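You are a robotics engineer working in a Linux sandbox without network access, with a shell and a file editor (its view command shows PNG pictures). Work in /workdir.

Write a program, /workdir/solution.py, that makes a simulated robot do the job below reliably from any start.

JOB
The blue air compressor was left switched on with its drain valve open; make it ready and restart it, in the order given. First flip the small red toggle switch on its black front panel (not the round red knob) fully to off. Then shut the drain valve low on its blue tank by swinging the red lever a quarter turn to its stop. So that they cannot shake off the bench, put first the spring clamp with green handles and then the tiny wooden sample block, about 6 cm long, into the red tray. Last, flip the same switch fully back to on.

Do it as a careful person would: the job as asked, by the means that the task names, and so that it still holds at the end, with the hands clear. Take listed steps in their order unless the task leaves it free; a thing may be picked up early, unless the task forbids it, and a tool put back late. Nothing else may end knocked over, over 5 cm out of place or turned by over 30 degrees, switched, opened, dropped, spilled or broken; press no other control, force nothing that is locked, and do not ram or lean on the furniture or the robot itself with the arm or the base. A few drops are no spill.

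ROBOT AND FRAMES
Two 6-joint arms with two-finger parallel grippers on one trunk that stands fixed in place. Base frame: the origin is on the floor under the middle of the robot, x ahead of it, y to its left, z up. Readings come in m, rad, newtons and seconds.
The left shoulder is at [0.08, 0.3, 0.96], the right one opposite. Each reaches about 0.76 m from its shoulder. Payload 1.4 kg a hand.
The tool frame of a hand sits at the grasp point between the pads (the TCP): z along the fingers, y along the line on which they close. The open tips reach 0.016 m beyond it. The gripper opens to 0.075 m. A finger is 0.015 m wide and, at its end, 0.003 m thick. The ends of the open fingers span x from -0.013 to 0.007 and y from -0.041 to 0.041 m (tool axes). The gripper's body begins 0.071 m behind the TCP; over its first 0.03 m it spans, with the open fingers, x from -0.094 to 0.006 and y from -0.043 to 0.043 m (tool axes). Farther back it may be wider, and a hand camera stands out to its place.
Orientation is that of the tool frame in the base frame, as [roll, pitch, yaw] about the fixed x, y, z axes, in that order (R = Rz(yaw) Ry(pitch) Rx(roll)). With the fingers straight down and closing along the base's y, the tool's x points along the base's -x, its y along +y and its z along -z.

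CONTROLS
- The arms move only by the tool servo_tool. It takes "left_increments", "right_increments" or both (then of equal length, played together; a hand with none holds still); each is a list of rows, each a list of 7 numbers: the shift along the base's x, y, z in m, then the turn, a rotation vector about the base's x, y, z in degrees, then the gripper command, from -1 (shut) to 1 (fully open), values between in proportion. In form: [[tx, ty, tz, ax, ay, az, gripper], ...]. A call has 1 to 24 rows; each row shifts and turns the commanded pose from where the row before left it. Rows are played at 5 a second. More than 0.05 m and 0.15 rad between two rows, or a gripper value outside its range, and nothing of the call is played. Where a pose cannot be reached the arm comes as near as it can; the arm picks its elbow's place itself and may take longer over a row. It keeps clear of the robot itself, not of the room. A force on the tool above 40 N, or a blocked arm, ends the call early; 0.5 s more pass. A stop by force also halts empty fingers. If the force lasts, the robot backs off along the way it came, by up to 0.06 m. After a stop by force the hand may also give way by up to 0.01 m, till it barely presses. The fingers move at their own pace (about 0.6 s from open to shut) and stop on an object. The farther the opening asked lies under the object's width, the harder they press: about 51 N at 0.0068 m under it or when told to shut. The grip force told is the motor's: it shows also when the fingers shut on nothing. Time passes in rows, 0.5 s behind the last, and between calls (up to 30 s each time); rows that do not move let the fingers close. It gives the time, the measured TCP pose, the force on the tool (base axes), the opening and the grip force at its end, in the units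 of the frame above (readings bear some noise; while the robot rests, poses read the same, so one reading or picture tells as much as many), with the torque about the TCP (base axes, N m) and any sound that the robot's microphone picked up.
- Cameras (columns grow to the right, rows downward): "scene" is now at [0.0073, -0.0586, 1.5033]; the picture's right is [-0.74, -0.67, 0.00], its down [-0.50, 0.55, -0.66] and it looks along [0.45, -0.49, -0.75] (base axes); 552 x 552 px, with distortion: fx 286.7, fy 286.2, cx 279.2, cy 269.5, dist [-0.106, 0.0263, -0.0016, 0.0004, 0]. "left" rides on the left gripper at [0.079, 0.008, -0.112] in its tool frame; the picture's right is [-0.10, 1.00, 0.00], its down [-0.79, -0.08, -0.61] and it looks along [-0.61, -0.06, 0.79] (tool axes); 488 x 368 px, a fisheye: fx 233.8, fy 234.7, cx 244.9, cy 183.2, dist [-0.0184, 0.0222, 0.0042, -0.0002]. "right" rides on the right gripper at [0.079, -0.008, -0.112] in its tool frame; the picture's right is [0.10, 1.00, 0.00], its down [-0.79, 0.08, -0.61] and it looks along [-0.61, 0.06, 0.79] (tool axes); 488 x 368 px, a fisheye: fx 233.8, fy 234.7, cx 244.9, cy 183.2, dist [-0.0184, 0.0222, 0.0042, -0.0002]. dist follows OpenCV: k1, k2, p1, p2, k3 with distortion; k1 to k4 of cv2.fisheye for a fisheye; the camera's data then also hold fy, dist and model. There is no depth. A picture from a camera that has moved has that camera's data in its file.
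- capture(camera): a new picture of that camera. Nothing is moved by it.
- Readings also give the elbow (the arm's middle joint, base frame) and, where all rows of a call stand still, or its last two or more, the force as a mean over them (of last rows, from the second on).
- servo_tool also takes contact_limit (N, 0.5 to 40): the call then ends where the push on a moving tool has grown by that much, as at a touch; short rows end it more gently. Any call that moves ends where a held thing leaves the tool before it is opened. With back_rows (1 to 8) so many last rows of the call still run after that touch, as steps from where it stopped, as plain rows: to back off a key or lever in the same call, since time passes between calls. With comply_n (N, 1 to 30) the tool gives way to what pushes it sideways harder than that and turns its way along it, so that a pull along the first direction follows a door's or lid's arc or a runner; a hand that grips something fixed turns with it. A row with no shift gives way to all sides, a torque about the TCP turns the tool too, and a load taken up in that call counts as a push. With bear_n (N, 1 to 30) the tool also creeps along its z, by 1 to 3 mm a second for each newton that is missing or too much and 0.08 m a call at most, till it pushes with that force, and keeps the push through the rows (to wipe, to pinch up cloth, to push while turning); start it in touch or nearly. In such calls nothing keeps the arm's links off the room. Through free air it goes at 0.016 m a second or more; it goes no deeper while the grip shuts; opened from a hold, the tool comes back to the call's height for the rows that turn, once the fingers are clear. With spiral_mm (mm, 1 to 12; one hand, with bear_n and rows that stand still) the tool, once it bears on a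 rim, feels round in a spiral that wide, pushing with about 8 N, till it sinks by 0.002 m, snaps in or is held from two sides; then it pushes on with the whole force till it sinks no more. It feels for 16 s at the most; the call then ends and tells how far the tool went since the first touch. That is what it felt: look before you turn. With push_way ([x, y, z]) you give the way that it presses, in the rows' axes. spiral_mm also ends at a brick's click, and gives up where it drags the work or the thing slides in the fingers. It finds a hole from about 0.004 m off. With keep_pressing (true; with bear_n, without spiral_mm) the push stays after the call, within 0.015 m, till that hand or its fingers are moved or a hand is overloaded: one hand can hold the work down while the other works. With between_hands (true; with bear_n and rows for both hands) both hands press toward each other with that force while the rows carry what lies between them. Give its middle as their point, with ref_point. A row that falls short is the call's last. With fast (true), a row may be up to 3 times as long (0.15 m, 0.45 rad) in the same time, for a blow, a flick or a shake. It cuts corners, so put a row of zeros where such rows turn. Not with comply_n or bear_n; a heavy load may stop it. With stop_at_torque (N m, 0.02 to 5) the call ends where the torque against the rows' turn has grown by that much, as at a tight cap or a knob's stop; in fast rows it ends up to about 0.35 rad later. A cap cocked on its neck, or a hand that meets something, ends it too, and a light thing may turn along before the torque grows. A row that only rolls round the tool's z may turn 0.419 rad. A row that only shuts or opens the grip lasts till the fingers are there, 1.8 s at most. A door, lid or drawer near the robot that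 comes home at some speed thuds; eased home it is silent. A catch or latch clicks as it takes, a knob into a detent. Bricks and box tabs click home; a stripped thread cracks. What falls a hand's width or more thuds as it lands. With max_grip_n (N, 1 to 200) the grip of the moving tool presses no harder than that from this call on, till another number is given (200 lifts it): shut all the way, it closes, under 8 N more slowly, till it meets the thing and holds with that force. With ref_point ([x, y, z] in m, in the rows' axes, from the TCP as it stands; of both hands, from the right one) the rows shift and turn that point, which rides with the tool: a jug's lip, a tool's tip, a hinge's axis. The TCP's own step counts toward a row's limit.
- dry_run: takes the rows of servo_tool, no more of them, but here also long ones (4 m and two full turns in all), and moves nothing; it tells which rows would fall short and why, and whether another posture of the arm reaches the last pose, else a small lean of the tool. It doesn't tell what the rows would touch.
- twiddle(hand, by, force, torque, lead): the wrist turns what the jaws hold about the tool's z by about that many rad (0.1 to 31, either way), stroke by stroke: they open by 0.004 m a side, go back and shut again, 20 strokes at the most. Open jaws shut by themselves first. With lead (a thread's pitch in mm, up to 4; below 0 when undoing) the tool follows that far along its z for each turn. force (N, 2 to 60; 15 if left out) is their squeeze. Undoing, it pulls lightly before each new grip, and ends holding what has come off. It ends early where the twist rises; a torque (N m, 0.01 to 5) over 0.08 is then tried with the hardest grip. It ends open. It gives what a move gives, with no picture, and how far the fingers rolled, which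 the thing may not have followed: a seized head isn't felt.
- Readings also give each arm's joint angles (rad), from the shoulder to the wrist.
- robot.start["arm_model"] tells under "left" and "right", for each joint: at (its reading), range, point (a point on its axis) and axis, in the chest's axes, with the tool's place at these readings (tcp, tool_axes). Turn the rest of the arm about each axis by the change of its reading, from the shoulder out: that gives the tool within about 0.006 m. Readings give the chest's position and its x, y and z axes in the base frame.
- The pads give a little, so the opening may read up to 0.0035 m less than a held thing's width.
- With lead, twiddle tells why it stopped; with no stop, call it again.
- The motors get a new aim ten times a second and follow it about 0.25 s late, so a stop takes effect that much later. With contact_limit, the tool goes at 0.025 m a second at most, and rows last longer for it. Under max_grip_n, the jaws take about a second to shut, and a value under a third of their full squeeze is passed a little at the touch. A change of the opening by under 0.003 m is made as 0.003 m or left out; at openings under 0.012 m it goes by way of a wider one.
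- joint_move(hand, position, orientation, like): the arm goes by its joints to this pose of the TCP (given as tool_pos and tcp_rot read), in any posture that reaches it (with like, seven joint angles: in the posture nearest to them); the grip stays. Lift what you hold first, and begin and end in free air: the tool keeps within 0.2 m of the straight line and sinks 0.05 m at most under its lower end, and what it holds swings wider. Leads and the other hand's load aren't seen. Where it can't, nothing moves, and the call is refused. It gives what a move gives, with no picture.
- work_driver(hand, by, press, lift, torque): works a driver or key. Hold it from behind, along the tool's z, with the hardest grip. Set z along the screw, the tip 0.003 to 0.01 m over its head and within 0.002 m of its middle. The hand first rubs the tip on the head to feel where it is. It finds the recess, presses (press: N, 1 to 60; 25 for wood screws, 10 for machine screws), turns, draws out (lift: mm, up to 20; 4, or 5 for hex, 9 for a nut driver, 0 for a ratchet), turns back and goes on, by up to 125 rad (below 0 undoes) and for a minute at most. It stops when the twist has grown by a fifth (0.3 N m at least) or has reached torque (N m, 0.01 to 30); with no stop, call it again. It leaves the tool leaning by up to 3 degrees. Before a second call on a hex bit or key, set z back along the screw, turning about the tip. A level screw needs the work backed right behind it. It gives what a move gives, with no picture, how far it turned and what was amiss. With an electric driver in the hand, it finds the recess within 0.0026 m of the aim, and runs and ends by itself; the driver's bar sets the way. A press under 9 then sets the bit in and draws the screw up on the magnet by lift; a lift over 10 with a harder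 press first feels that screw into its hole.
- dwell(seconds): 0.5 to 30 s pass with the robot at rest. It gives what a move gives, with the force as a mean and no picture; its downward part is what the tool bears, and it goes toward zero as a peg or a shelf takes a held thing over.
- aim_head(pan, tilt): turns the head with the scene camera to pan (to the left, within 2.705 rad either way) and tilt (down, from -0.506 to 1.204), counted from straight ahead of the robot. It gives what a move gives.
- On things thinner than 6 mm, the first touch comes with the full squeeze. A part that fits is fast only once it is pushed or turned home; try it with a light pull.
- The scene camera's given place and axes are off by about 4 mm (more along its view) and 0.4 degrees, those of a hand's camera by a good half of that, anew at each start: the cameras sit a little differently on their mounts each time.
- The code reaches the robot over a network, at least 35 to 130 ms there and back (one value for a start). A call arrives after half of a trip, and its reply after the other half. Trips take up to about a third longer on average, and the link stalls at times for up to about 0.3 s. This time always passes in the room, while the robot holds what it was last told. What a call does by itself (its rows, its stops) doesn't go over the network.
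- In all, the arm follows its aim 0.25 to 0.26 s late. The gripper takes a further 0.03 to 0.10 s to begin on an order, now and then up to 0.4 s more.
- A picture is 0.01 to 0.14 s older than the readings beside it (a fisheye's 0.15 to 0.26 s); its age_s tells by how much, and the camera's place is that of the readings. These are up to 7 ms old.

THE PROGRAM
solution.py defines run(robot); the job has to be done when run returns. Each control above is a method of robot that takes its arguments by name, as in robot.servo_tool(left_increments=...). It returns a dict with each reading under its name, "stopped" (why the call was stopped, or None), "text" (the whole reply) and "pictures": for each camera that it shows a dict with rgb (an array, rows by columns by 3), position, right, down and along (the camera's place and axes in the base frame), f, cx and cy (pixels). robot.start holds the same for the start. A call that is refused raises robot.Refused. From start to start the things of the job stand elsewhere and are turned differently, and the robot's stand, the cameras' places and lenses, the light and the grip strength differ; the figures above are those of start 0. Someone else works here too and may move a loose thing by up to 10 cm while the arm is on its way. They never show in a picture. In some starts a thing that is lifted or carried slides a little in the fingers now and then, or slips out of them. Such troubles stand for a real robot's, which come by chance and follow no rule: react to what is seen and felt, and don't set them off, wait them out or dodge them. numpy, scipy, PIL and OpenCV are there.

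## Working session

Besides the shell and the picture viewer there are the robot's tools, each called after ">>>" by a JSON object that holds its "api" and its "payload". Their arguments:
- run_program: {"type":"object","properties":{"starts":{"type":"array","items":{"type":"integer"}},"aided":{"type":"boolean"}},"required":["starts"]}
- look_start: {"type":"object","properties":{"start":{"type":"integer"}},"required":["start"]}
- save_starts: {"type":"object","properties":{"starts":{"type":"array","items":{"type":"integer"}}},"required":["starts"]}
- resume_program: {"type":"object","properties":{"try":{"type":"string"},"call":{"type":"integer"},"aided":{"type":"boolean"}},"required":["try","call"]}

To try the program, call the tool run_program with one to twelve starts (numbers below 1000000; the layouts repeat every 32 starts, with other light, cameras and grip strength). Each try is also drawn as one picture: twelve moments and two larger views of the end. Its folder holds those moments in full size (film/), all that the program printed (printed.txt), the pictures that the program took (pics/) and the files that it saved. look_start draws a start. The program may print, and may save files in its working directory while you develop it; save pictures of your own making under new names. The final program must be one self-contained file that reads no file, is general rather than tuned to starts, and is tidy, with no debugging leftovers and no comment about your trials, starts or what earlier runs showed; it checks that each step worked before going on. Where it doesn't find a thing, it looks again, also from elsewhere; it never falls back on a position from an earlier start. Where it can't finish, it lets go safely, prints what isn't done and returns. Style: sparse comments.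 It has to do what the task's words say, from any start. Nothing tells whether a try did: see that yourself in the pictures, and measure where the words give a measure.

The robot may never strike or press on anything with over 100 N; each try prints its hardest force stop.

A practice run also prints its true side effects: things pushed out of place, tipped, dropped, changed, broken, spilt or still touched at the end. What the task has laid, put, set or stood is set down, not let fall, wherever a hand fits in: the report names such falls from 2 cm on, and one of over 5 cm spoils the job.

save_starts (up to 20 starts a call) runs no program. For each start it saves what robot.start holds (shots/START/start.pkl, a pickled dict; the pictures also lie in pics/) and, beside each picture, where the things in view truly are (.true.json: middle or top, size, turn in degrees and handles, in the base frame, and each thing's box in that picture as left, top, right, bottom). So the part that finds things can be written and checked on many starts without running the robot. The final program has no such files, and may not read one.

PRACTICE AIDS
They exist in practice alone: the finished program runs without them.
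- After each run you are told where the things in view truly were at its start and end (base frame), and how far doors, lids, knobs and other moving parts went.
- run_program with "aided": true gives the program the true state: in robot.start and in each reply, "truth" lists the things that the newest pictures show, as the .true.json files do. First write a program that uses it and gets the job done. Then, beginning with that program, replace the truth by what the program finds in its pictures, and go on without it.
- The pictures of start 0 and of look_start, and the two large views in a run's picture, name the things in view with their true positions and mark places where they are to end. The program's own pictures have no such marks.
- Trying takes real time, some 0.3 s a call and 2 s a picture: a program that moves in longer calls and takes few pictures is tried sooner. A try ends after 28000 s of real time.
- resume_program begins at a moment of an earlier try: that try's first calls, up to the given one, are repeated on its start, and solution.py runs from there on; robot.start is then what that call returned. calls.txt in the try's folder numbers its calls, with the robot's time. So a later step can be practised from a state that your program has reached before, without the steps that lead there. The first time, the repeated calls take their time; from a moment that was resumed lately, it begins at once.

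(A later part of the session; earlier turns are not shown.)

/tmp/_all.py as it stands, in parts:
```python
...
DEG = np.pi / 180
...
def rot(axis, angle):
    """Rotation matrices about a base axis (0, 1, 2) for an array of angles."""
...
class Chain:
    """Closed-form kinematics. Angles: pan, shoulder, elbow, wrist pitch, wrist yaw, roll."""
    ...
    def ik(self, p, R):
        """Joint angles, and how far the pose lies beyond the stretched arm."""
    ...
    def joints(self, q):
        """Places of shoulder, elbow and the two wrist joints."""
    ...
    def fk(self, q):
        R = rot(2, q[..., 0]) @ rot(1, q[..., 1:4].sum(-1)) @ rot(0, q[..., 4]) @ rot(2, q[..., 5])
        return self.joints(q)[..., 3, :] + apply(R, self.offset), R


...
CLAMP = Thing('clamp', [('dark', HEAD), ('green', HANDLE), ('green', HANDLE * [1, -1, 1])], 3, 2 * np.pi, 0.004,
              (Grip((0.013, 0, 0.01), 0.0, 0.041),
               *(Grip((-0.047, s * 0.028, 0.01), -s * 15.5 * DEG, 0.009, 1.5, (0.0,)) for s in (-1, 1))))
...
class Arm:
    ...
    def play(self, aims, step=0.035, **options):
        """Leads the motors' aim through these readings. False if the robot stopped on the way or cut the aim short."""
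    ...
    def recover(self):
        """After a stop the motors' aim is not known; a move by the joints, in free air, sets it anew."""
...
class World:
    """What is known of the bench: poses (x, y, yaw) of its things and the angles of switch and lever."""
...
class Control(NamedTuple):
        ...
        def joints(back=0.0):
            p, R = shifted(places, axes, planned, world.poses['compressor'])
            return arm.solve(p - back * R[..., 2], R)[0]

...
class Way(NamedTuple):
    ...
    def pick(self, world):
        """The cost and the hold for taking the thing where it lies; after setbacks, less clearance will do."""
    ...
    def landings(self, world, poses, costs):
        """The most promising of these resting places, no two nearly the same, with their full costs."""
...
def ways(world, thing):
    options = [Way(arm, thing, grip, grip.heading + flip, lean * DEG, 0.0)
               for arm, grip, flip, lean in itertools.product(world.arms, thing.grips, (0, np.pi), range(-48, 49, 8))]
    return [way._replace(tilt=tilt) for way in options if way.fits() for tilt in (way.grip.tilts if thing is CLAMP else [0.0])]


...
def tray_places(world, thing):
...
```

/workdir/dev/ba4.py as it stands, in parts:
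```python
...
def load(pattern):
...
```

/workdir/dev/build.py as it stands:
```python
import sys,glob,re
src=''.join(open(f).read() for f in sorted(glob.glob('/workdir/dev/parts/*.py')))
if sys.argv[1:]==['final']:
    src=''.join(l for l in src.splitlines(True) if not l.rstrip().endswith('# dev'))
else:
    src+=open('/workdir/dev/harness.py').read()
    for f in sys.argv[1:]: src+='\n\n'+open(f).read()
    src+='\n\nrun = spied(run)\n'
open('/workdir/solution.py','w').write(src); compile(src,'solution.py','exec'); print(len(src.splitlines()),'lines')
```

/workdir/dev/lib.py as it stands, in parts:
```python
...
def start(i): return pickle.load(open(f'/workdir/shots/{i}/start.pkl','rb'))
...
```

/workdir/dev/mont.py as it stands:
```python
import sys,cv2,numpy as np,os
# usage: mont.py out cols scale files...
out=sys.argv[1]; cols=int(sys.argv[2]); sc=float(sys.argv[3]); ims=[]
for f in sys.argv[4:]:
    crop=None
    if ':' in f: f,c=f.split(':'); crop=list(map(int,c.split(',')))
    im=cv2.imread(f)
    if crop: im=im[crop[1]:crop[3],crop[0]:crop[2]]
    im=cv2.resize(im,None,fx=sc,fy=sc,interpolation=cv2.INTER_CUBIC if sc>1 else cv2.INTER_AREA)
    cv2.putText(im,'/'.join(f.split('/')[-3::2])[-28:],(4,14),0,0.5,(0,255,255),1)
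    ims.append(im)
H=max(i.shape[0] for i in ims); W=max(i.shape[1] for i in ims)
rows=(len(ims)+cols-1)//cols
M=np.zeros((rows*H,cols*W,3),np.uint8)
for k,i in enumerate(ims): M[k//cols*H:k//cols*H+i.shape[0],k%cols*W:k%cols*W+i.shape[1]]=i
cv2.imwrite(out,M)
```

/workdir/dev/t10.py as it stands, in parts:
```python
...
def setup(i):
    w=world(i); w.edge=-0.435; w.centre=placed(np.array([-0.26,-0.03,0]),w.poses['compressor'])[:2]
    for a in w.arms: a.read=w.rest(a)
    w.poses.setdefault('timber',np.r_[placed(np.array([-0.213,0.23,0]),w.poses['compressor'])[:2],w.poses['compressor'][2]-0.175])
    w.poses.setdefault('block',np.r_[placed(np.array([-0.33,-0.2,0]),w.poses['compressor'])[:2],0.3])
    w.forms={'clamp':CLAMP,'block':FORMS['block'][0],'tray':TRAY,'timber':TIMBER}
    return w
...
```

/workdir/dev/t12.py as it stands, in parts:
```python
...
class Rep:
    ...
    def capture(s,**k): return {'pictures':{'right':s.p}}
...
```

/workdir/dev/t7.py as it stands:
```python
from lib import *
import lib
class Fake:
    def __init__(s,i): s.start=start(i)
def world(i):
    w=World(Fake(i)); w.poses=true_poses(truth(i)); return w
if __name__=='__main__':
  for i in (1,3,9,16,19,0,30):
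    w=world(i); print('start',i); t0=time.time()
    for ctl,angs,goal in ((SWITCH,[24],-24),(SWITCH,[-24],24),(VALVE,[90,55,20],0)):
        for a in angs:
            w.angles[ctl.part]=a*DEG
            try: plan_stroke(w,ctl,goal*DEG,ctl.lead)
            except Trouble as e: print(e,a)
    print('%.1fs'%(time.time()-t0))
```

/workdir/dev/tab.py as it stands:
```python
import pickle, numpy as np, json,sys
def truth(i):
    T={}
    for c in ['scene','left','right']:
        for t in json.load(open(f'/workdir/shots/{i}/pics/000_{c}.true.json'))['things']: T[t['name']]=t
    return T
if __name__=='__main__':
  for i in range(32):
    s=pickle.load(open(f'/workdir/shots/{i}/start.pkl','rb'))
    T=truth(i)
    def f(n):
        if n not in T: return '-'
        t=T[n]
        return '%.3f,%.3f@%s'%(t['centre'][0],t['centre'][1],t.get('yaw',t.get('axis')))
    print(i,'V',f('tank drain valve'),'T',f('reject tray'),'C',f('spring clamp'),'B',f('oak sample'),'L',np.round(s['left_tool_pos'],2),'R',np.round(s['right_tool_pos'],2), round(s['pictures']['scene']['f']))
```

```bash
cd /workdir; cut -c1-200 runs/038_start1017/trace.txt | head -90
```

```text
[  1 239.6]    ! capture {'taken': ''} None
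[  2 239.6]    ! capture {'taken': ''} None
[  3 239.6]    ! capture {'taken': ''} None
[  5 242.5]   go l 0 [-2.1 -0.4  0.4] 0.4 deg moved [  -2. -287.  -11.   15.   -2.   -1.] lag [  1. -17.  15. -16.   2.  -0.]
[  5 242.5]  travel left 2 cost 0.12 margin 0.129
[  6 246.7]   go l 0 [-0.9 -2.   0.9] 0.6 deg moved [  995. -1231.  1454. -1078.  -236.  1477.] lag [ 5. -4.  4. -8. -8.  1.]
[  9 248.9]    ! capture {'taken': ''} None
[ 12 252.6]    ! capture {'taken': ''} None
[ 12 252.6] spot tray [0.99 0.   0.   0.  ] off -3 3 -0
[ 12 252.6] spot timber [0.92 0.92 0.   0.  ] off -2 3 2
[ 12 252.6] spot clamp [0.91 0.9  0.   0.  ] off -2 3 -2
[ 12 252.6] spot block [0.88 0.87 0.51 0.  ] off -2 1 1
[ 15 263.7]    ! capture {'taken': ''} None
[ 15 263.7] spot tray [1. 0. 0. 0.] off -3 3 -0
[ 15 263.7] spot block [0.86 0.86 0.   0.  ] off -2 1 1
[ 15 263.7] spot clamp [0.91 0.9  0.   0.  ] off -2 3 -1
[ 15 263.7] carry clamp left cost 4.36 pick 0.78 lay inf (best 0.70) lean 0 tilt 0 width 0.041  RELAY
[ 15 263.7]  travel left 3 cost 0.17 margin 0.051
[ 17 282.6]   go l 0 [ 1.6  0.8 -4. ] 0.3 deg moved [-1240.  1095.  -947.   806.   -41.  1392.] lag [-5. 11. -9.  9. -3.  3.]
[ 19 283.7]    ! capture {'taken': ''} None
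[ 19 283.7] look clamp left 1.02 []  marks 6 [ 18.   5.   8.  25.  15. -51.] dp [-6. 10. -8.] change [-3. -0.  2.] off -5 3 0
[ 19 283.7]  travel left 3 cost 0.35 margin 0.001
[ 20 286.2]   go l 0 [-0.9 -0.5 -2.6] 0.1 deg moved [-24. 112.  -3. -21. -16.  12.] lag [ -3.  17. -24.   5.  -6.   5.]
[ 22 287.3]    ! capture {'taken': ''} None
[ 22 287.3] look clamp left 1.03 []  marks 6 [ 27.  -2.   1.  30.  45. -58.] dp [-6. 10. -4.] change [-2. -5.  1.] off -7 -2 2
[ 23 289.0]   go l 0 [ 1.7 -1.2  2.5] 0.5 deg moved [ -20.  111. -145.  121.  -40.  -27.] lag [ -4.  15. -11.   6.  -7.  -4.]
[ 24 290.0]   go l 1 [-2.5  1.2 -3.6] 0.9 deg moved [-2.  3. 16.  6. -5. -3.] lag [-1. 11.  2. -0. -2. -1.]
[ 25 291.2]   go l 2 [ 2.8 -1.2  4.8] 0.8 deg moved [  3.  -3. -25.  -2.   6.   2.] lag [  3. -17.  15. -10.   4.   3.]
[ 26 292.1]   go l 3 [-0.6  1.2 -2. ] 0.2 deg moved [  1.  -4.  31. -10.   2.   0.] lag [  1. -14.   3.  -4.   2.   3.]
[ 27 293.1]   go l 4 [-1.5  0.1 -3.3] 0.6 deg moved [-4.  6. -5.  6. -3.  2.] lag [-2. 12. -4. -0. -3.  2.]
[ 28 294.3]   go l 0 [ 0.4 -0.6  1.6] 0.2 deg moved [  1.  -2.  84. -89.  -1.  -1.] lag [ -1. -21.  22. -19.  -1.   1.]
[ 29 295.3]   go l 0 [ 0.9 -0.2  0.4] 0.2 deg moved [  3.  -5.  13. -13.   5.  -0.] lag [ -2. -23.  27. -20.   2.   1.]
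[ 31 297.5] gripped clamp 0.0429 [ 1. -0.  2.] [-3.1  1.1  0.6]
[ 32 299.6]   go l 0 [-1.6  0.2 -3.2] 0.7 deg moved [  -1. -205.    1.    7.    0.    0.] lag [  1. -23.   2. -10.  -0.  -1.]
[ 32 299.6] lifted clamp 0.0426
[ 32 299.6]  travel left 3 cost 0.46 margin 0.015
[ 33 302.0]   go l 0 [-3.1  1.  -2.2] 0.4 deg moved [ -89. -235.  403.   15.   48.    8.] lag [ -2. -17.   4.  -2.  -0.   6.]
[ 34 303.2]   go l 1 [-1.7 -0.1 -6.3] 1.0 deg moved [ -0.  17. -10.   3.   1.   2.] lag [-1.  3. -5. -3. -7.  7.]
[ 35 304.2]   go l 2 [-0.5 -0.5 -1.2] 0.3 deg moved [ -1.  -5. -10.   4.  -5.  -1.] lag [  1. -26.  -2.  -7.  -7.   8.]
[ 36 306.2]   go l 0 [-1.2  0.8 -5.3] 0.5 deg moved [  2. 142.  19. -15.   1.   5.] lag [ 1.  4.  5. -5. -8.  5.]
[ 37 307.1]   go l 0 [ 0.1 -0.6 -0.1] 0.2 deg moved [ -2.  -3. -15.   9.  -3.  -7.] lag [  2. -24.  -2.  -3.  -6.   1.]
[ 38 308.5]   go l 0 [ 3.  -0.2 14. ] 1.4 deg moved [  4.  55. -21.  21.  -2.   3.] lag [ -0.  28.  19. -21.  -3.   5.]
[ 38 308.5] down 0.0423 [2. 0. 9.] [ 0.9 -0.9  5.3]
[ 40 311.1]   go l 0 [2.1 0.  2.6] 0.9 deg moved [   0. -213.    1.   -9.   -7.    1.] lag [  2. -18.  17. -10.   3.   4.]
[ 40 311.1]  travel left 2 cost 0.01 margin 0.046
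[ 41 312.4]   go l 0 [0.3 1.1 2.8] 0.6 deg moved [  0. -56.   4.   4.   2.  -0.] lag [  2. -11.  12.  -5.   8.   3.]
[ 43 313.5]    ! capture {'taken': ''} None
[ 43 313.5] look clamp left 0.99 []  marks 6 [ 29.  -4.   3.  49.  37. -39.] dp [-9. 13. -4.] change [ 0.  6. -2.] off -9 4 0
[ 43 313.5] carry clamp right cost 1.67 pick 0.97 lay 0.70 (best 0.70) lean -24 tilt -11 width 0.041  
[ 43 313.5]  travel left 3 cost 0.18 margin 0.045
[ 45 330.6]   go l 0 [  4.3   1.8 -13.9] 2.0 deg moved [ 1355.  -796.   613.  -889.    30. -1346.] lag [  1.  -1. -11.  -3.  -8.  -8.]
[ 45 330.6]  travel right 3 cost 0.14 margin 0.036
[ 46 336.0]   go r 0 [-1.6  0.5 -2.2] 0.6 deg moved [1308. 1102. -940.  637. -122. -297.] lag [  2.  19. -26.  19.  -6. -15.]
[ 48 337.1]    ! capture {'taken': ''} None
[ 48 337.1] look clamp right 1.12 []  marks 5 [ 2. -8.  0. 57. 14. 23.] dp [ -9. -10.  -2.] change [ 3.  1. -0.] off -6 4 0
[ 48 337.1]  travel right 2 cost 0.25 margin 0.004
[ 49 339.2]   go r 0 [-1.6 -0.3  1.4] 0.1 deg moved [  16.  331. -372.  115.   -8.  -17.] lag [  2.  29. -38.  22.  -5. -15.]
[ 51 340.2]    ! capture {'taken': ''} None
[ 51 340.2] look clamp right 1.07 []  marks 5 [-1. -3.  1. 51. 15. 24.] dp [ -7. -10.  -3.] change [ 2.  0. -0.] off -4 5 -0
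[ 52 341.7]   go r 0 [-0.   0.6 -2. ] 0.3 deg moved [ -1.  54. -42.  25.  -3.  -3.] lag [  3.  16. -18.  14.  -2. -12.]
[ 53 342.7]   go r 1 [-1.4 -1.  -3.7] 0.5 deg moved [ -0. -18.  40. -20.   2.   9.] lag [  3.  -5. -22.  10.   6.  -3.]
[ 54 343.7]   go r 2 [-0.8 -1.2 -1.1] 0.2 deg moved [ 0. -1. -7.  6.  2. -7.] lag [  3.  29. -45.  24.   5.  -7.]
[ 55 345.1]   go r 0 [ 0.5 -0.5  2.2] 0.4 deg moved [ -0.  47. -11.   3.   2.   2.] lag [  3.  39. -58.  32.   2.  -8.]
[ 56 346.3]   go r 0 [0.1 1.2 2. ] 0.3 deg moved [  1.  33. -64.  40.  -5.  -2.] lag [ 3. 17. -6. -1. -3. -7.]
[ 57 347.4]   go r 1 [0.6 0.8 3.6] 0.3 deg moved [ -1. -17.  29. -19.   1.   1.] lag [  3. -14.  17. -15.  -3.  -7.]
[ 58 348.4]   go r 2 [0.2 0.5 3.3] 0.9 deg moved [  0. -31.  63. -43.   1.   0.] lag [  2.  12. -23.  15.  -3.  -6.]
[ 59 349.4]   go r 3 [0.3 0.4 2. ] 0.3 deg moved [ -1.  25. -45.  32.  -3.  -1.] lag [  3.  24. -21.  12.  -0.  -5.]
[ 60 350.4]   go r 4 [-0.   0.9  2.1] 0.4 deg moved [ 2. -6. 11. -9.  3.  0.] lag [  2.  31. -16.  10.   5.  -4.]
[ 62 352.8] gripped clamp 0.0412 [-1.  0.  3.] [4.4 5.6 2.7]
[ 63 355.0]    ! servo_tool {'stopped in row 7 (right hand)': 'the held thing left the tool; the commanded pose is now the measured one'} stopped in row 7 (right hand): the held thing left the tool; t
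[ 63 355.0] STOPPED stopped in row 7 (right hand): the held thing left the tool; the commanded pose is now the measured one
[ 63 355.0] lifted clamp 0.0
[ 64 355.8]  travel right 3 cost 0.15 margin 0.039
[ 65 361.3]   go r 0 [ 1.9  0.5 -3.7] 0.7 deg moved [-1299. -1333.  1349.  -786.   152.   307.] lag [-14.  -6.   9. -10.  -7.   6.]
[ 68 363.5]    ! capture {'taken': ''} None
[ 68 363.5] spot tray [1. 0. 0. 0.] off -3 3 -0
[ 68 363.5] spot block [0.87 0.86 0.81 0.  ] off -2 1 1
[ 68 363.5] spot clamp [0.92 0.91 0.   0.  ] off -2 3 -1
[ 68 363.5] carry clamp right cost 2.09 pick 1.19 lay 0.90 (best 0.68) lean -32 tilt -11 width 0.041  
[ 68 363.5]  travel right 2 cost 0.15 margin 0.026
[ 69 381.8]   go r 0 [ 1.6  1.6 -1.8] 0.3 deg moved [1265. 1013. -775.  391. -266. -416.] lag [  5.  12. -13.  10.  -2.  -5.]
[ 71 382.9]    ! capture {'taken': ''} None
[ 71 382.9] look clamp right 1.11 []  marks 5 [-0. -5. -4. 62. 15. 25.] dp [ -8. -10.  -4.] change [-4.  1.  1.] off -6 4 -0
[ 71 382.9]  travel right 3 cost 0.26 margin 0.004
[ 72 385.1]   go r 0 [ 2.   3.1 -0.5] 0.4 deg moved [  37.  252. -219.   78.   20.   17.] lag [3. 7. 3. 3. 2. 4.]
[ 74 386.2]    ! capture {'taken': ''} None
[ 74 386.2] look clamp right 1.08 []  marks 5 [-1. -1. -2. 50. 15. 25.] dp [-6. -9. -5.] change [2. 2. 0.] off -4 6 -0
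[ 75 387.7]   go r 0 [ 1.9  1.5 -1.7] 0.3 deg moved [  -4.   92. -136.  131.   -4.    5.] lag [-3.  5.  4. -1. -3.  2.]
[ 76 388.7]   go r 1 [ 0.9 -0.6 -5.7] 0.8 deg moved [-0.  0. 11.  1.  1. -8.] lag [ -1. -13.  20. -13.  -3.  -3.]
```

```bash
cd /workdir; cat > /tmp/a4.py <<'E'
import sys; sys.path.insert(0,'dev')
from lib import *
import pickle,json,glob
np.set_printoptions(precision=3,suppress=True,linewidth=170)
s=pickle.load(open('shots/25/start.pkl','rb'))
ch=Chain(s['arm_model']['left'],np.array(s['chest position']))
def cam(f):
    j=json.load(open(f)); return np.array(j['position']),np.array([j['right'],j['down'],j['along']]).T
p0=np.array(s['left_tool_pos']);R0=Rotation.from_euler('xyz',s['left_tcp_rot']).as_matrix()
pc,Rc=np.array(s['pictures']['left']['position']),np.array([s['pictures']['left'][k] for k in('right','down','along')]).T
cp,cR=R0.T@(pc-p0),R0.T@Rc
for f in sorted(glob.glob('/workdir/runs/033_start1017/pics/*left.json'))[10:34]:
    p,R=cam(f); Rt=R@cR.T; pt=p-Rt@cp
    print(f[-13:],pt,ch.ik(pt,Rt)[0])
E
python /tmp/a4.py; cat dev/t10.py
```

```text
110_left.json [0.468 0.134 1.009] [-0.401  0.397  1.017  1.258 -0.01   0.114]
113_left.json [0.516 0.102 0.939] [-0.416  0.911  0.42   1.535  0.007  0.09 ]
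134_left.json [0.442 0.096 1.008] [-0.558  0.347  1.097  1.431  0.085  1.77 ]
150_left.json [0.548 0.126 1.003] [-0.189  0.849  0.367  1.641  0.223 -1.424]
157_left.json [0.538 0.096 0.998] [-0.244  0.862  0.37   1.643  0.244 -1.472]
164_left.json [0.541 0.093 1.003] [-0.249  0.859  0.357  1.635  0.241 -1.479]
174_left.json [0.538 0.094 1.005] [-0.249  0.853  0.359  1.645  0.238 -1.479]
181_left.json [0.533 0.096 0.996] [-0.246  0.855  0.385  1.654  0.247 -1.478]
188_left.json [0.535 0.096 0.996] [-0.246  0.856  0.386  1.646  0.244 -1.478]
195_left.json [0.533 0.094 0.996] [-0.25   0.856  0.387  1.649  0.244 -1.479]
202_left.json [0.534 0.094 1.006] [-0.25   0.843  0.374  1.65   0.244 -1.476]
212_left.json [0.548 0.122 1.004] [-0.19   0.857  0.356  1.642  0.246 -1.42 ]
223_left.json [0.533 0.099 1.003] [-0.242  0.84   0.385  1.658  0.24  -1.478]
239_left.json [0.535 0.095 0.994] [-0.292  0.846  0.373  1.654  0.097 -1.51 ]
246_left.json [0.525 0.095 0.989] [-0.254  0.844  0.424  1.661  0.233 -1.487]
259_left.json [0.53  0.097 0.998] [-0.245  0.843  0.401  1.655  0.249 -1.477]
269_left.json [0.529 0.095 1.004] [-0.251  0.829  0.402  1.656  0.244 -1.479]
285_left.json [0.529 0.095 1.003] [-0.249  0.836  0.391  1.661  0.247 -1.478]
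295_left.json [0.53  0.095 0.997] [-0.25   0.845  0.4    1.655  0.243 -1.48 ]
316_left.json [0.506 0.111 0.997] [-0.513  0.571  0.835  1.406 -0.064  1.414]
324_left.json [0.524 0.1   0.954] [-0.522  0.685  0.82   1.33  -0.085  1.398]
343_left.json [0.419 0.103 1.007] [-0.639  0.297  1.178  1.379 -0.08   1.351]
427_left.json [0.649 0.009 1.05 ] [-0.529  0.738  1.349 -0.599 -0.529 -1.547]
432_left.json [0.676 0.017 1.076] [-0.493  0.777  1.196 -0.519 -0.509 -1.519]
from lib import *
from t7 import world
import lib
def setup(i):
    w=world(i); w.edge=-0.435; w.centre=placed(np.array([-0.26,-0.03,0]),w.poses['compressor'])[:2]
    for a in w.arms: a.read=w.rest(a)
    w.poses.setdefault('timber',np.r_[placed(np.array([-0.213,0.23,0]),w.poses['compressor'])[:2],w.poses['compressor'][2]-0.175])
    w.poses.setdefault('block',np.r_[placed(np.array([-0.33,-0.2,0]),w.poses['compressor'])[:2],0.3])
    w.forms={'clamp':CLAMP,'block':FORMS['block'][0],'tray':TRAY,'timber':TIMBER}
    return w
if __name__=='__main__':
  import lib; lib.VERB=len(sys.argv)>2; ims=[]
  for i in eval(sys.argv[1]):
    w=setup(i); t0=time.time(); out=''
    im=np.full((250,250,3),255,np.uint8); c=w.centre
    def px(P): return (np.stack([125-(P[:,1]-c[1]+0.05)*400,125-(P[:,0]-c[0])*400],-1)).astype(np.int32)
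    def dr(sh,pose,col):
        for _,C in at_pose(sh,pose): cv2.polylines(im,[cv2.convexHull(px(C))],True,col)
    for n in w.forms: dr(w.forms[n].shape,w.poses[n],(0,0,255) if n=='tray' else (150,150,150))
    for n in ('clamp','block'):
      for k in range(3):
        try: way,relay=plan_carry(w,n,k<1)
        except Trouble as e: out+=str(e); break
        out+=' | %s %s pick %.1f lean %.0f/%.0f w%.0f'%(n[0],way.arm.side[0],way.pick(w)[0],way.lean/DEG,way.tilt/DEG,way.grip.width*1000)
        if relay is None:
            ps,cs=way.landings(w,*tray_places(w,way.thing)); w.poses[n]=p=ps[cs.argmin()]
            g=footprints(w,way.thing,[p[:2]],15*DEG); j=np.abs(wrap(g[0][:,2]-p[2])).argmin()
            q=way.arm.solve(*way.hold().at(p))[0]; gp=np.min(way.arm.gaps(way.arm.raised(q[None],np.array([0,.025,.06,.1])),way.hold().opening,w.poses,[n]),-1)
            out+=' gap %.0f f %.0f r %.0f'%(g[1][j]*1000,gp[0]*1000,gp[1]*1000)
        else: w.poses[n]=relay; out+=' RELAY'
        dr(way.thing.shape,w.poses[n],(0,150,0) if relay is None else (255,0,0))
        if relay is None: break
    out+=' look %.2f'%min(a.lookout(w.poses['tray'][:2],w.poses)[0] for a in w.arms)
    print(i,out,'%.1fs'%(time.time()-t0)); cv2.putText(im,str(i),(3,14),0,0.5,(0,0,0)); ims.append(im)
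  tile(ims,8,'/tmp/m%d.png'%i)
```

```bash
cd /workdir/dev; cat > /tmp/a5.py <<'E'
import sys; sys.path.insert(0,'/workdir/dev')
from lib import *
from t10 import setup
np.set_printoptions(precision=3,suppress=True,linewidth=170)
w=setup(25)
y=-106*DEG
w.poses['clamp']=np.r_[np.array([0.554,0.125])-rot(2,y)[:2,:2]@[-0.0129,0.0218],y]+[-0.004,0.003,0]
a=w.arms[0]; a.error=np.array([20,0,5,35,25,-50])*1e-3
a.read=np.array([-0.244,0.862,0.37,1.643,0.244,-1.472])
free=tray_places(w,CLAMP)
out=[]
for way in ways(w,CLAMP):
    if way.arm is not a: continue
    c,h=way.pick(w)
    if np.isfinite(c):
        q=way.joints(w,h,w.poses['clamp'],0.04)
        out.append((c,way.landings(w,*free)[1].min(initial=np.inf),way.lean/DEG,way.tilt/DEG,q-a.error,a.chain.fk(q-a.error)[0]))
for o in sorted(out,key=lambda o:o[0]):
    if o[4][5]<-1: print('%.2f %.2f %.0f %.0f'%o[:4],*o[4:])
E
python /tmp/a5.py
```

```text
0.46 inf 16 0 [-0.235  0.966  0.392  1.679  0.254 -1.454] [0.529 0.102 0.94 ]
0.52 inf 8 0 [-0.28   0.959  0.366  1.696  0.115 -1.502] [0.529 0.1   0.94 ]
0.57 inf 24 0 [-0.193  0.99   0.4    1.676  0.391 -1.405] [0.528 0.103 0.939]
0.70 inf 0 0 [-0.33   0.655  0.882  1.288 -0.031 -1.551] [0.527 0.099 0.948]
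0.72 inf -8 0 [-0.383  0.662  0.85   1.326 -0.18  -1.604] [0.527 0.097 0.949]
0.80 inf -16 0 [-0.437  0.686  0.801  1.38  -0.328 -1.662] [0.526 0.096 0.95 ]
0.99 inf -24 0 [-0.489  0.729  0.732  1.452 -0.472 -1.727] [0.526 0.094 0.951]
1.04 inf 16 -11 [-0.235  0.966  0.392  1.679  0.254 -1.454] [0.529 0.102 0.94 ]
1.04 inf 16 11 [-0.235  0.966  0.392  1.679  0.254 -1.454] [0.529 0.102 0.94 ]
1.09 inf 8 -11 [-0.28   0.959  0.366  1.696  0.115 -1.502] [0.529 0.1   0.94 ]
1.09 inf 8 11 [-0.28   0.959  0.366  1.696  0.115 -1.502] [0.529 0.1   0.94 ]
1.15 inf 24 -11 [-0.193  0.99   0.4    1.676  0.391 -1.405] [0.528 0.103 0.939]
1.15 inf 24 11 [-0.193  0.99   0.4    1.676  0.391 -1.405] [0.528 0.103 0.939]
1.28 inf 0 -11 [-0.33   0.655  0.882  1.288 -0.031 -1.551] [0.527 0.099 0.948]
1.29 inf -8 -11 [-0.383  0.662  0.85   1.326 -0.18  -1.604] [0.527 0.097 0.949]
1.32 inf 0 11 [-0.328  0.971  0.316  1.731 -0.025 -1.55 ] [0.529 0.099 0.94 ]
1.37 inf -16 -11 [-0.437  0.686  0.801  1.38  -0.328 -1.662] [0.526 0.096 0.95 ]
1.56 inf -24 -11 [-0.489  0.729  0.732  1.452 -0.472 -1.727] [0.526 0.094 0.951]
1.61 inf 0 0 [-0.203  0.701  0.802  1.51  -0.025 -1.695] [0.52  0.165 0.94 ]
1.64 inf 8 0 [-0.152  0.678  0.867  1.45   0.114 -1.645] [0.52  0.167 0.941]
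1.69 inf -8 0 [-0.255  0.741  0.711  1.593 -0.161 -1.75 ] [0.52  0.163 0.942]
1.72 inf 16 0 [-0.102  0.67   0.92   1.401  0.253 -1.597] [0.52  0.168 0.941]
1.90 inf 24 0 [-0.056  0.677  0.962  1.362  0.394 -1.551] [0.519 0.17  0.94 ]
2.16 inf -16 0 [-0.307  0.802  0.596  1.694 -0.293 -1.81 ] [0.52  0.162 0.942]
2.65 inf 32 0 [-0.015  0.697  0.992  1.332  0.533 -1.505] [0.518 0.171 0.939]
```

```bash
cd /workdir; cat > dev/exp_wrist.py <<'E'
def run(robot):
    start = dict(robot.start)
    start['arm_model'] = pickle.load(open('/workdir/shots/25/start.pkl', 'rb'))['arm_model']
    start['pictures'] = {c: robot.capture(camera=c)['pictures'][c] for c in ('left', 'right', 'scene')}
    robot.start = start
    world = World(robot)
    arm = world.arms[0]
    arm.adrift = True
    arm.recover()
    for e in (0.5, 0.39, 0.3, 0.2):
        base = [-0.24, 0.95 - e / 2, e]
        arm.play([np.r_[base, 1.5, 0.24, -1.48]])
        for w in (1.6, 1.68, 1.72, 1.766, 1.68):
            ok = arm.play([np.r_[base, w, 0.24, -1.48]])
            print(e, w, ok, np.round(arm.read, 3), np.round(arm.aim - arm.read, 3), arm.reply['left_torque'], arm.reply['left_ft_force'], [l for l in arm.reply['text'].split('\n') if not l.startswith(('left', 'right', 'chest', 'head', 't:'))])
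            if not ok:
                arm.recover()
        arm.play([np.r_[base, 1.5, 0.24, -1.48]])
        arm.adrift = True
        arm.recover()
E
python dev/build.py dev/exp_wrist.py
```

```text
1771 lines
```

>>> {"api": "resume_program", "payload": {"try": "033_start1017", "call": 127, "aided": true}}

```text
start 1017: the program ran to its end; ended at 269 s after 36 calls; force stops 0; side effects: none; picture: runs/039_start1017/film.png
truly, at the start (base frame, m): compressor switch middle [0.731, 0.03, 1.064], turned to 24.0 degrees (shut -24.0, open 24.0); tank drain valve middle [0.737, 0.06, 0.951], turned to 90.0 degrees (shut 0.0, open 90.0); spring clamp middle [0.499, 0.142, 0.89], turned -26.0 degrees; reject tray middle [0.558, -0.095, 0.91], turned 90.0 degrees; oak sample middle [0.356, 0.04, 0.889], turned 118.0 degrees; nailer safety nose middle [0.44, -0.242, 0.906], slid to -0.0 (shut 0.0, open 0.006); brad nailer middle [0.537, -0.345, 0.906], turned 90.0 degrees; newel block middle [0.53, 0.35, 0.924], turned -10.0 degrees; nailer magazine middle [0.56, -0.251, 0.904], slid to 0.0 (shut 0.0, open 0.11); spring clamp handle middle [0.489, 0.103, 0.89], turned to -0.0 degrees (shut 0.0, open 38.0); pulls drawer middle [0.564, -0.173, 0.761], slid to 0.0 (shut 0.0, open 0.328); hinges drawer middle [0.564, 0.443, 0.761], slid to 0.0 (shut 0.0, open 0.328); nailer magazine catch middle [0.625, -0.236, 0.906], turned to -0.0 degrees (shut 0.0, open 14.0); niche back middle [0.43, -0.7, 0.886], turned -93.0 degrees
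truly, at the end (base frame, m): compressor switch middle [0.732, 0.029, 1.052], turned to -24.0 degrees (shut -24.0, open 24.0); tank drain valve middle [0.738, 0.04, 0.931], turned to -0.0 degrees (shut 0.0, open 90.0); spring clamp middle [0.554, 0.125, 0.89], turned -106.0 degrees; reject tray middle [0.558, -0.095, 0.91], turned 90.0 degrees; oak sample middle [0.356, 0.04, 0.889], turned 118.0 degrees; air regulator knob middle [0.736, 0.119, 1.058], turned to 45.0 degrees (shut -90.0, open 90.0); spring clamp handle middle [0.513, 0.127, 0.89], turned to -0.0 degrees (shut 0.0, open 38.0); safety valve ring middle [0.725, 0.219, 1.058], slid to -0.0 (shut 0.0, open 0.008); air compressor middle [0.827, 0.12, 1.057], turned -90.0 degrees; newel block middle [0.53, 0.35, 0.924], turned -10.0 degrees; nailer trigger middle [0.494, -0.365, 0.906], slid to -0.0 (shut 0.0, open 0.006); brad nailer middle [0.537, -0.345, 0.906], turned 90.0 degrees; nailer safety nose middle [0.44, -0.242, 0.906], slid to -0.0 (shut 0.0, open 0.006); nailer magazine catch middle [0.625, -0.236, 0.906], turned to -0.0 degrees (shut 0.0, open 14.0); nailer magazine middle [0.56, -0.251, 0.904], slid to 0.0 (shut 0.0, open 0.11); niche back middle [0.43, -0.7, 0.886], turned -93.0 degrees
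truly, parts that move: compressor switch turns from -24 (shut) to 24 (open) degrees: 24 at the start, -24 to 24 on the way, -24 at the end; tank drain valve turns from 0 (shut) to 90 (open) degrees: 90 at the start, -0 to 90 on the way, -0 at the end; nailer safety nose slides from 0 (shut) to 6 (open) mm: -0 at the start, -0 to -0 on the way, -0 at the end; nailer magazine slides from 0 (shut) to 110 (open) mm: 0 at the start, 0 to 0 on the way, 0 at the end; spring clamp handle turns from 0 (shut) to 38 (open) degrees: -0 at the start, -0 to -0 on the way, -0 at the end; pulls drawer slides from 0 (shut) to 328 (open) mm: 0 at the start, 0 to 0 on the way, 0 at the end; hinges drawer slides from 0 (shut) to 328 (open) mm: 0 at the start, 0 to 0 on the way, 0 at the end; nailer magazine catch turns from 0 (shut) to 14 (open) degrees: -0 at the start, -0 to -0 on the way, -0 at the end
] [-0.1, -0.31, 0.0] [-6.4, 1.0, -4.2] []
0.5 1.766 True [-0.238  0.708  0.502  1.692  0.243 -1.48 ] [-0.002 -0.008 -0.002  0.074 -0.003 -0.   ] [-0.07, -0.56, 0.06] [-10.2, 0.9, -6.9] []
0.5 1.68 True [-0.24   0.707  0.484  1.679  0.241 -1.479] [ 0.    -0.007  0.016  0.001 -0.001 -0.001] [-0.01, -0.15, 0.02] [-8.7, 2.5, -6.3] []
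0.39 1.6 True [-0.242  0.748  0.394  1.588  0.239 -1.478] [ 0.002  0.007 -0.004  0.012  0.001 -0.002] [-0.06, -0.08, -0.02] [7.8, -1.3, 4.5] []
0.39 1.68 True [-0.238  0.752  0.402  1.658  0.241 -1.48 ] [-0.002  0.003 -0.012  0.022 -0.001 -0.   ] [0.02, -0.32, 0.02] [-11.9, 2.0, -6.3] []
0.39 1.72 True [-0.24   0.754  0.379  1.664  0.241 -1.479] [-0.     0.001  0.011  0.056 -0.001 -0.001] [-0.14, -0.38, -0.01] [4.7, -2.0, 2.2] []
0.39 1.766 True [-0.239  0.755  0.387  1.669  0.241 -1.48 ] [-0.001  0.     0.003  0.096 -0.001 -0.   ] [-0.18, -0.64, 0.0] [2.6, -0.7, -1.4] []
0.39 1.68 True [-0.241  0.761  0.365  1.66   0.241 -1.478] [ 0.001 -0.006  0.025  0.02  -0.001 -0.002] [-0.09, -0.26, -0.05] [-4.8, 0.7, -1.6] []
0.3 1.6 True [-0.242  0.794  0.312  1.591  0.24  -1.476] [ 0.002  0.006 -0.012  0.009  0.    -0.004] [0.05, 0.1, -0.06] [10.5, -1.9, 6.3] []
0.3 1.68 True [-0.243  0.788  0.339  1.643  0.24  -1.48 ] [ 0.003  0.012 -0.039  0.037 -0.    -0.   ] [-0.01, -0.2, 0.05] [-8.6, 3.1, -5.6] []
0.3 1.72 True [-0.242  0.794  0.327  1.655  0.24  -1.481] [ 0.002  0.006 -0.027  0.065 -0.     0.001] [-0.06, -0.19, -0.02] [10.0, -1.3, 4.1] []
0.3 1.766 True [-0.238  0.788  0.322  1.646  0.242 -1.481] [-0.002  0.012 -0.022  0.119 -0.002  0.001] [-0.15, -0.85, 0.02] [-13.4, 2.3, -9.0] []
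0.3 1.68 True [-0.242  0.811  0.288  1.642  0.239 -1.48 ] [ 0.002 -0.011  0.012  0.038  0.001 -0.   ] [-0.1, -0.22, -0.07] [-0.7, 0.6, -0.8] []
0.2 1.6 True [-0.24   0.86   0.195  1.594  0.241 -1.478] [ 0.    -0.01   0.005  0.006 -0.001 -0.002] [-0.03, -0.14, 0.08] [-6.4, 1.0, -3.8] []
0.2 1.68 True [-0.24   0.851  0.187  1.585  0.24  -1.481] [-0.    -0.001  0.013  0.095 -0.     0.001] [-0.13, -0.76, -0.01] [-10.2, 2.0, -6.2] []
0.2 1.72 True [-0.239  0.851  0.192  1.589  0.241 -1.48 ] [-0.001 -0.001  0.008  0.131 -0.001  0.   ] [-0.2, -1.01, -0.01] [-9.7, 2.2, -6.3] []
0.2 1.766 True [-0.24   0.857  0.185  1.597  0.241 -1.481] [-0.    -0.007  0.015  0.168 -0.001  0.001] [-0.25, -1.2, 0.04] [-2.0, -0.8, -4.2] []
0.2 1.68 True [-0.241  0.876  0.17   1.59   0.241 -1.479] [ 0.001 -0.026  0.03   0.09  -0.001 -0.001] [-0.16, -0.71, -0.01] [-0.5, -0.2, -0.7] []
```

```bash
cd /workdir; ls runs/033_start1019/pics/*.png | xargs -n1 basename | tr '\n' ' '
```

```text
000_left.png 000_right.png 000_scene.png 009_scene.png 014_scene.png 019_right.png 023_right.png 044_right.png 048_right.png 051_right.png 071_right.png 079_left.png 084_left.png 099_left.png 103_left.png 106_left.png 121_left.png 124_left.png 128_left.png 144_left.png 147_left.png 150_left.png 169_left.png 175_scene.png 179_left.png 182_left.png 209_left.png 214_right.png 220_right.png 235_right.png 249_right.png 253_scene.png 257_right.png 260_right.png 271_right.png 273_right.png 280_scene.png 284_right.png 287_right.png 291_scene.png 296_right.png 300_scene.png 304_right.png 307_right.png 310_right.png 313_right.png 326_scene.png 330_right.png 333_right.png 337_scene.png 341_right.png 345_right.png 348_right.png 352_right.png 362_scene.png 365_right.png 370_right.png 380_scene.png 383_right.png 390_right.png 393_right.png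 397_right.png 409_scene.png 412_right.png 418_right.png 427_scene.png 430_right.png 433_right.png 439_right.png 452_right.png 454_right.png 464_right.png 467_right.png 470_right.png 488_right.png 
```

```bash
cd /workdir/runs/033_start1019/pics; python ../../../dev/mont.py /tmp/m.png 5 0.62 235_right.png 249_right.png 257_right.png 260_right.png 271_right.png 273_right.png 284_right.png 287_right.png 296_right.png 304_right.png 307_right.png 310_right.png 313_right.png 330_right.png 333_right.png 341_right.png 345_right.png 348_right.png 352_right.png 365_right.png 370_right.png 383_right.png 390_right.png 393_right.png 397_right.png 412_right.png 418_right.png 430_right.png 433_right.png 439_right.png 452_right.png 454_right.png 464_right.png
```

```text
(no output)
```

View /tmp/m.png

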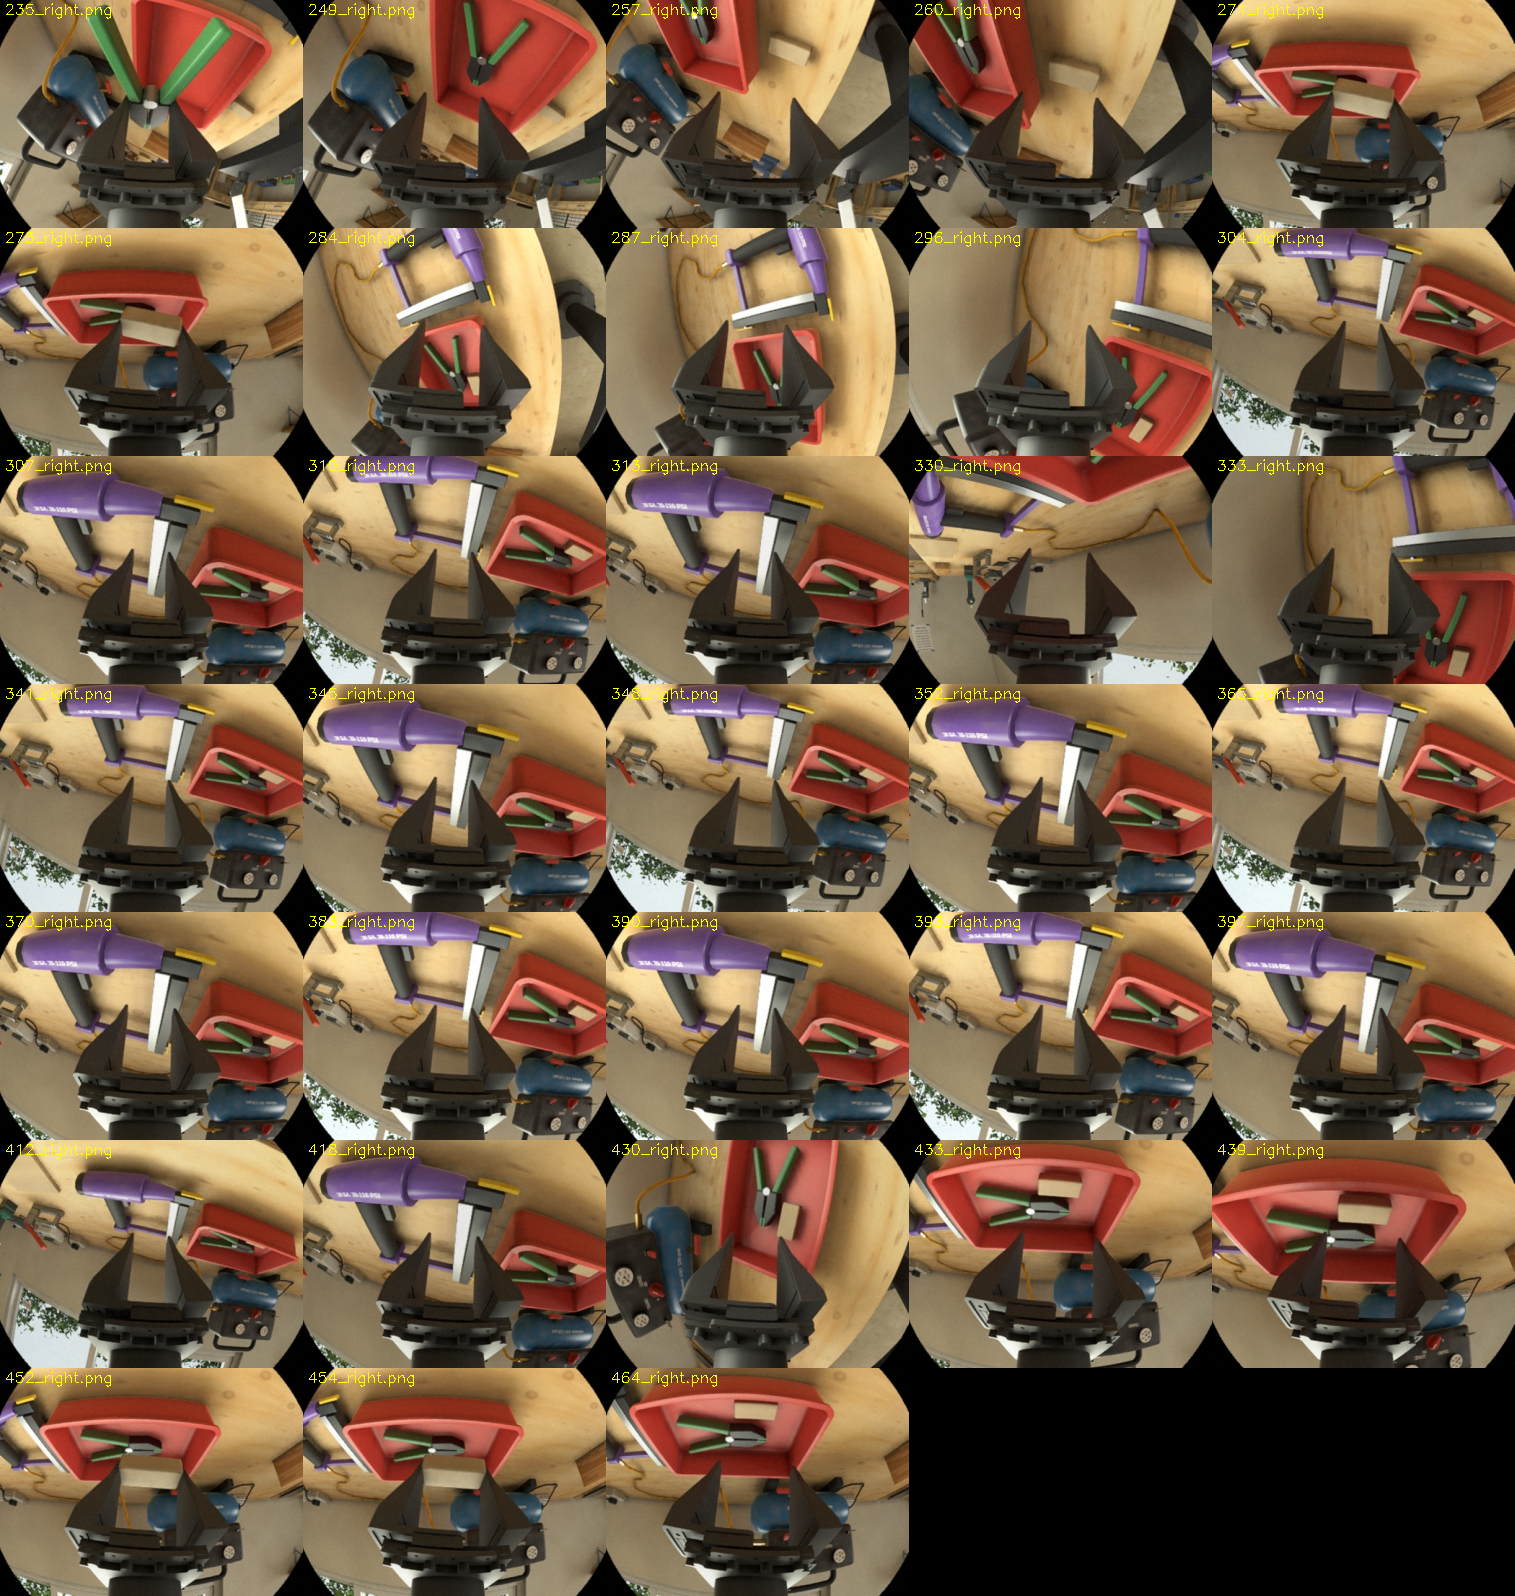

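```bash
cd /workdir/runs/033_start1019/pics; python ../../../dev/mont.py /tmp/m.png 3 1.0 257_right.png 260_right.png 271_right.png 273_right.png 452_right.png 454_right.png; cd /workdir; cat > solution.py <<'E'
def run(robot):
    print('\n'.join(l for l in robot.start['text'].split('\n') if not l.startswith(('left', 'chest', 'head'))))
    for t in robot.start.get('truth') or []:
        if t['name'] in ('oak sample',):
            print(t)
    r = robot.capture(camera='right')
    for t in r.get('truth') or []:
        if t['name'] in ('oak sample',):
            print(t)
E
sed -n '/^def block_form/,$p' dev/parts/20_shapes.py; grep -n "Grip\|grips" dev/parts/20_shapes.py
```

```text
56:class Grip(NamedTuple):
70:    grips: tuple = ()
100:              (Grip((0.013, 0, 0.01), 0.0, 0.041),
101:               *(Grip((-0.047, s * 0.028, 0.01), -s * 15.5 * DEG, 0.009, 1.5, (0.0,)) for s in (-1, 1))))
104:    grips=(Grip((0.016, 0, 0.026), 0.0, 0.019), Grip((-0.035, 0, 0.055), 0.0, 0.016)))
111:                 (Grip((0, 0, z), 0.0, width), Grip((0, 0, z), np.pi / 2, length),
112:                  *(Grip((s * length / 4, 0, z), 0.0, width, 1.0) for s in (-1, 1)),
113:                  *(Grip((0, s * width / 4, z), np.pi / 2, length, 1.5) for s in (-1, 1))))
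```

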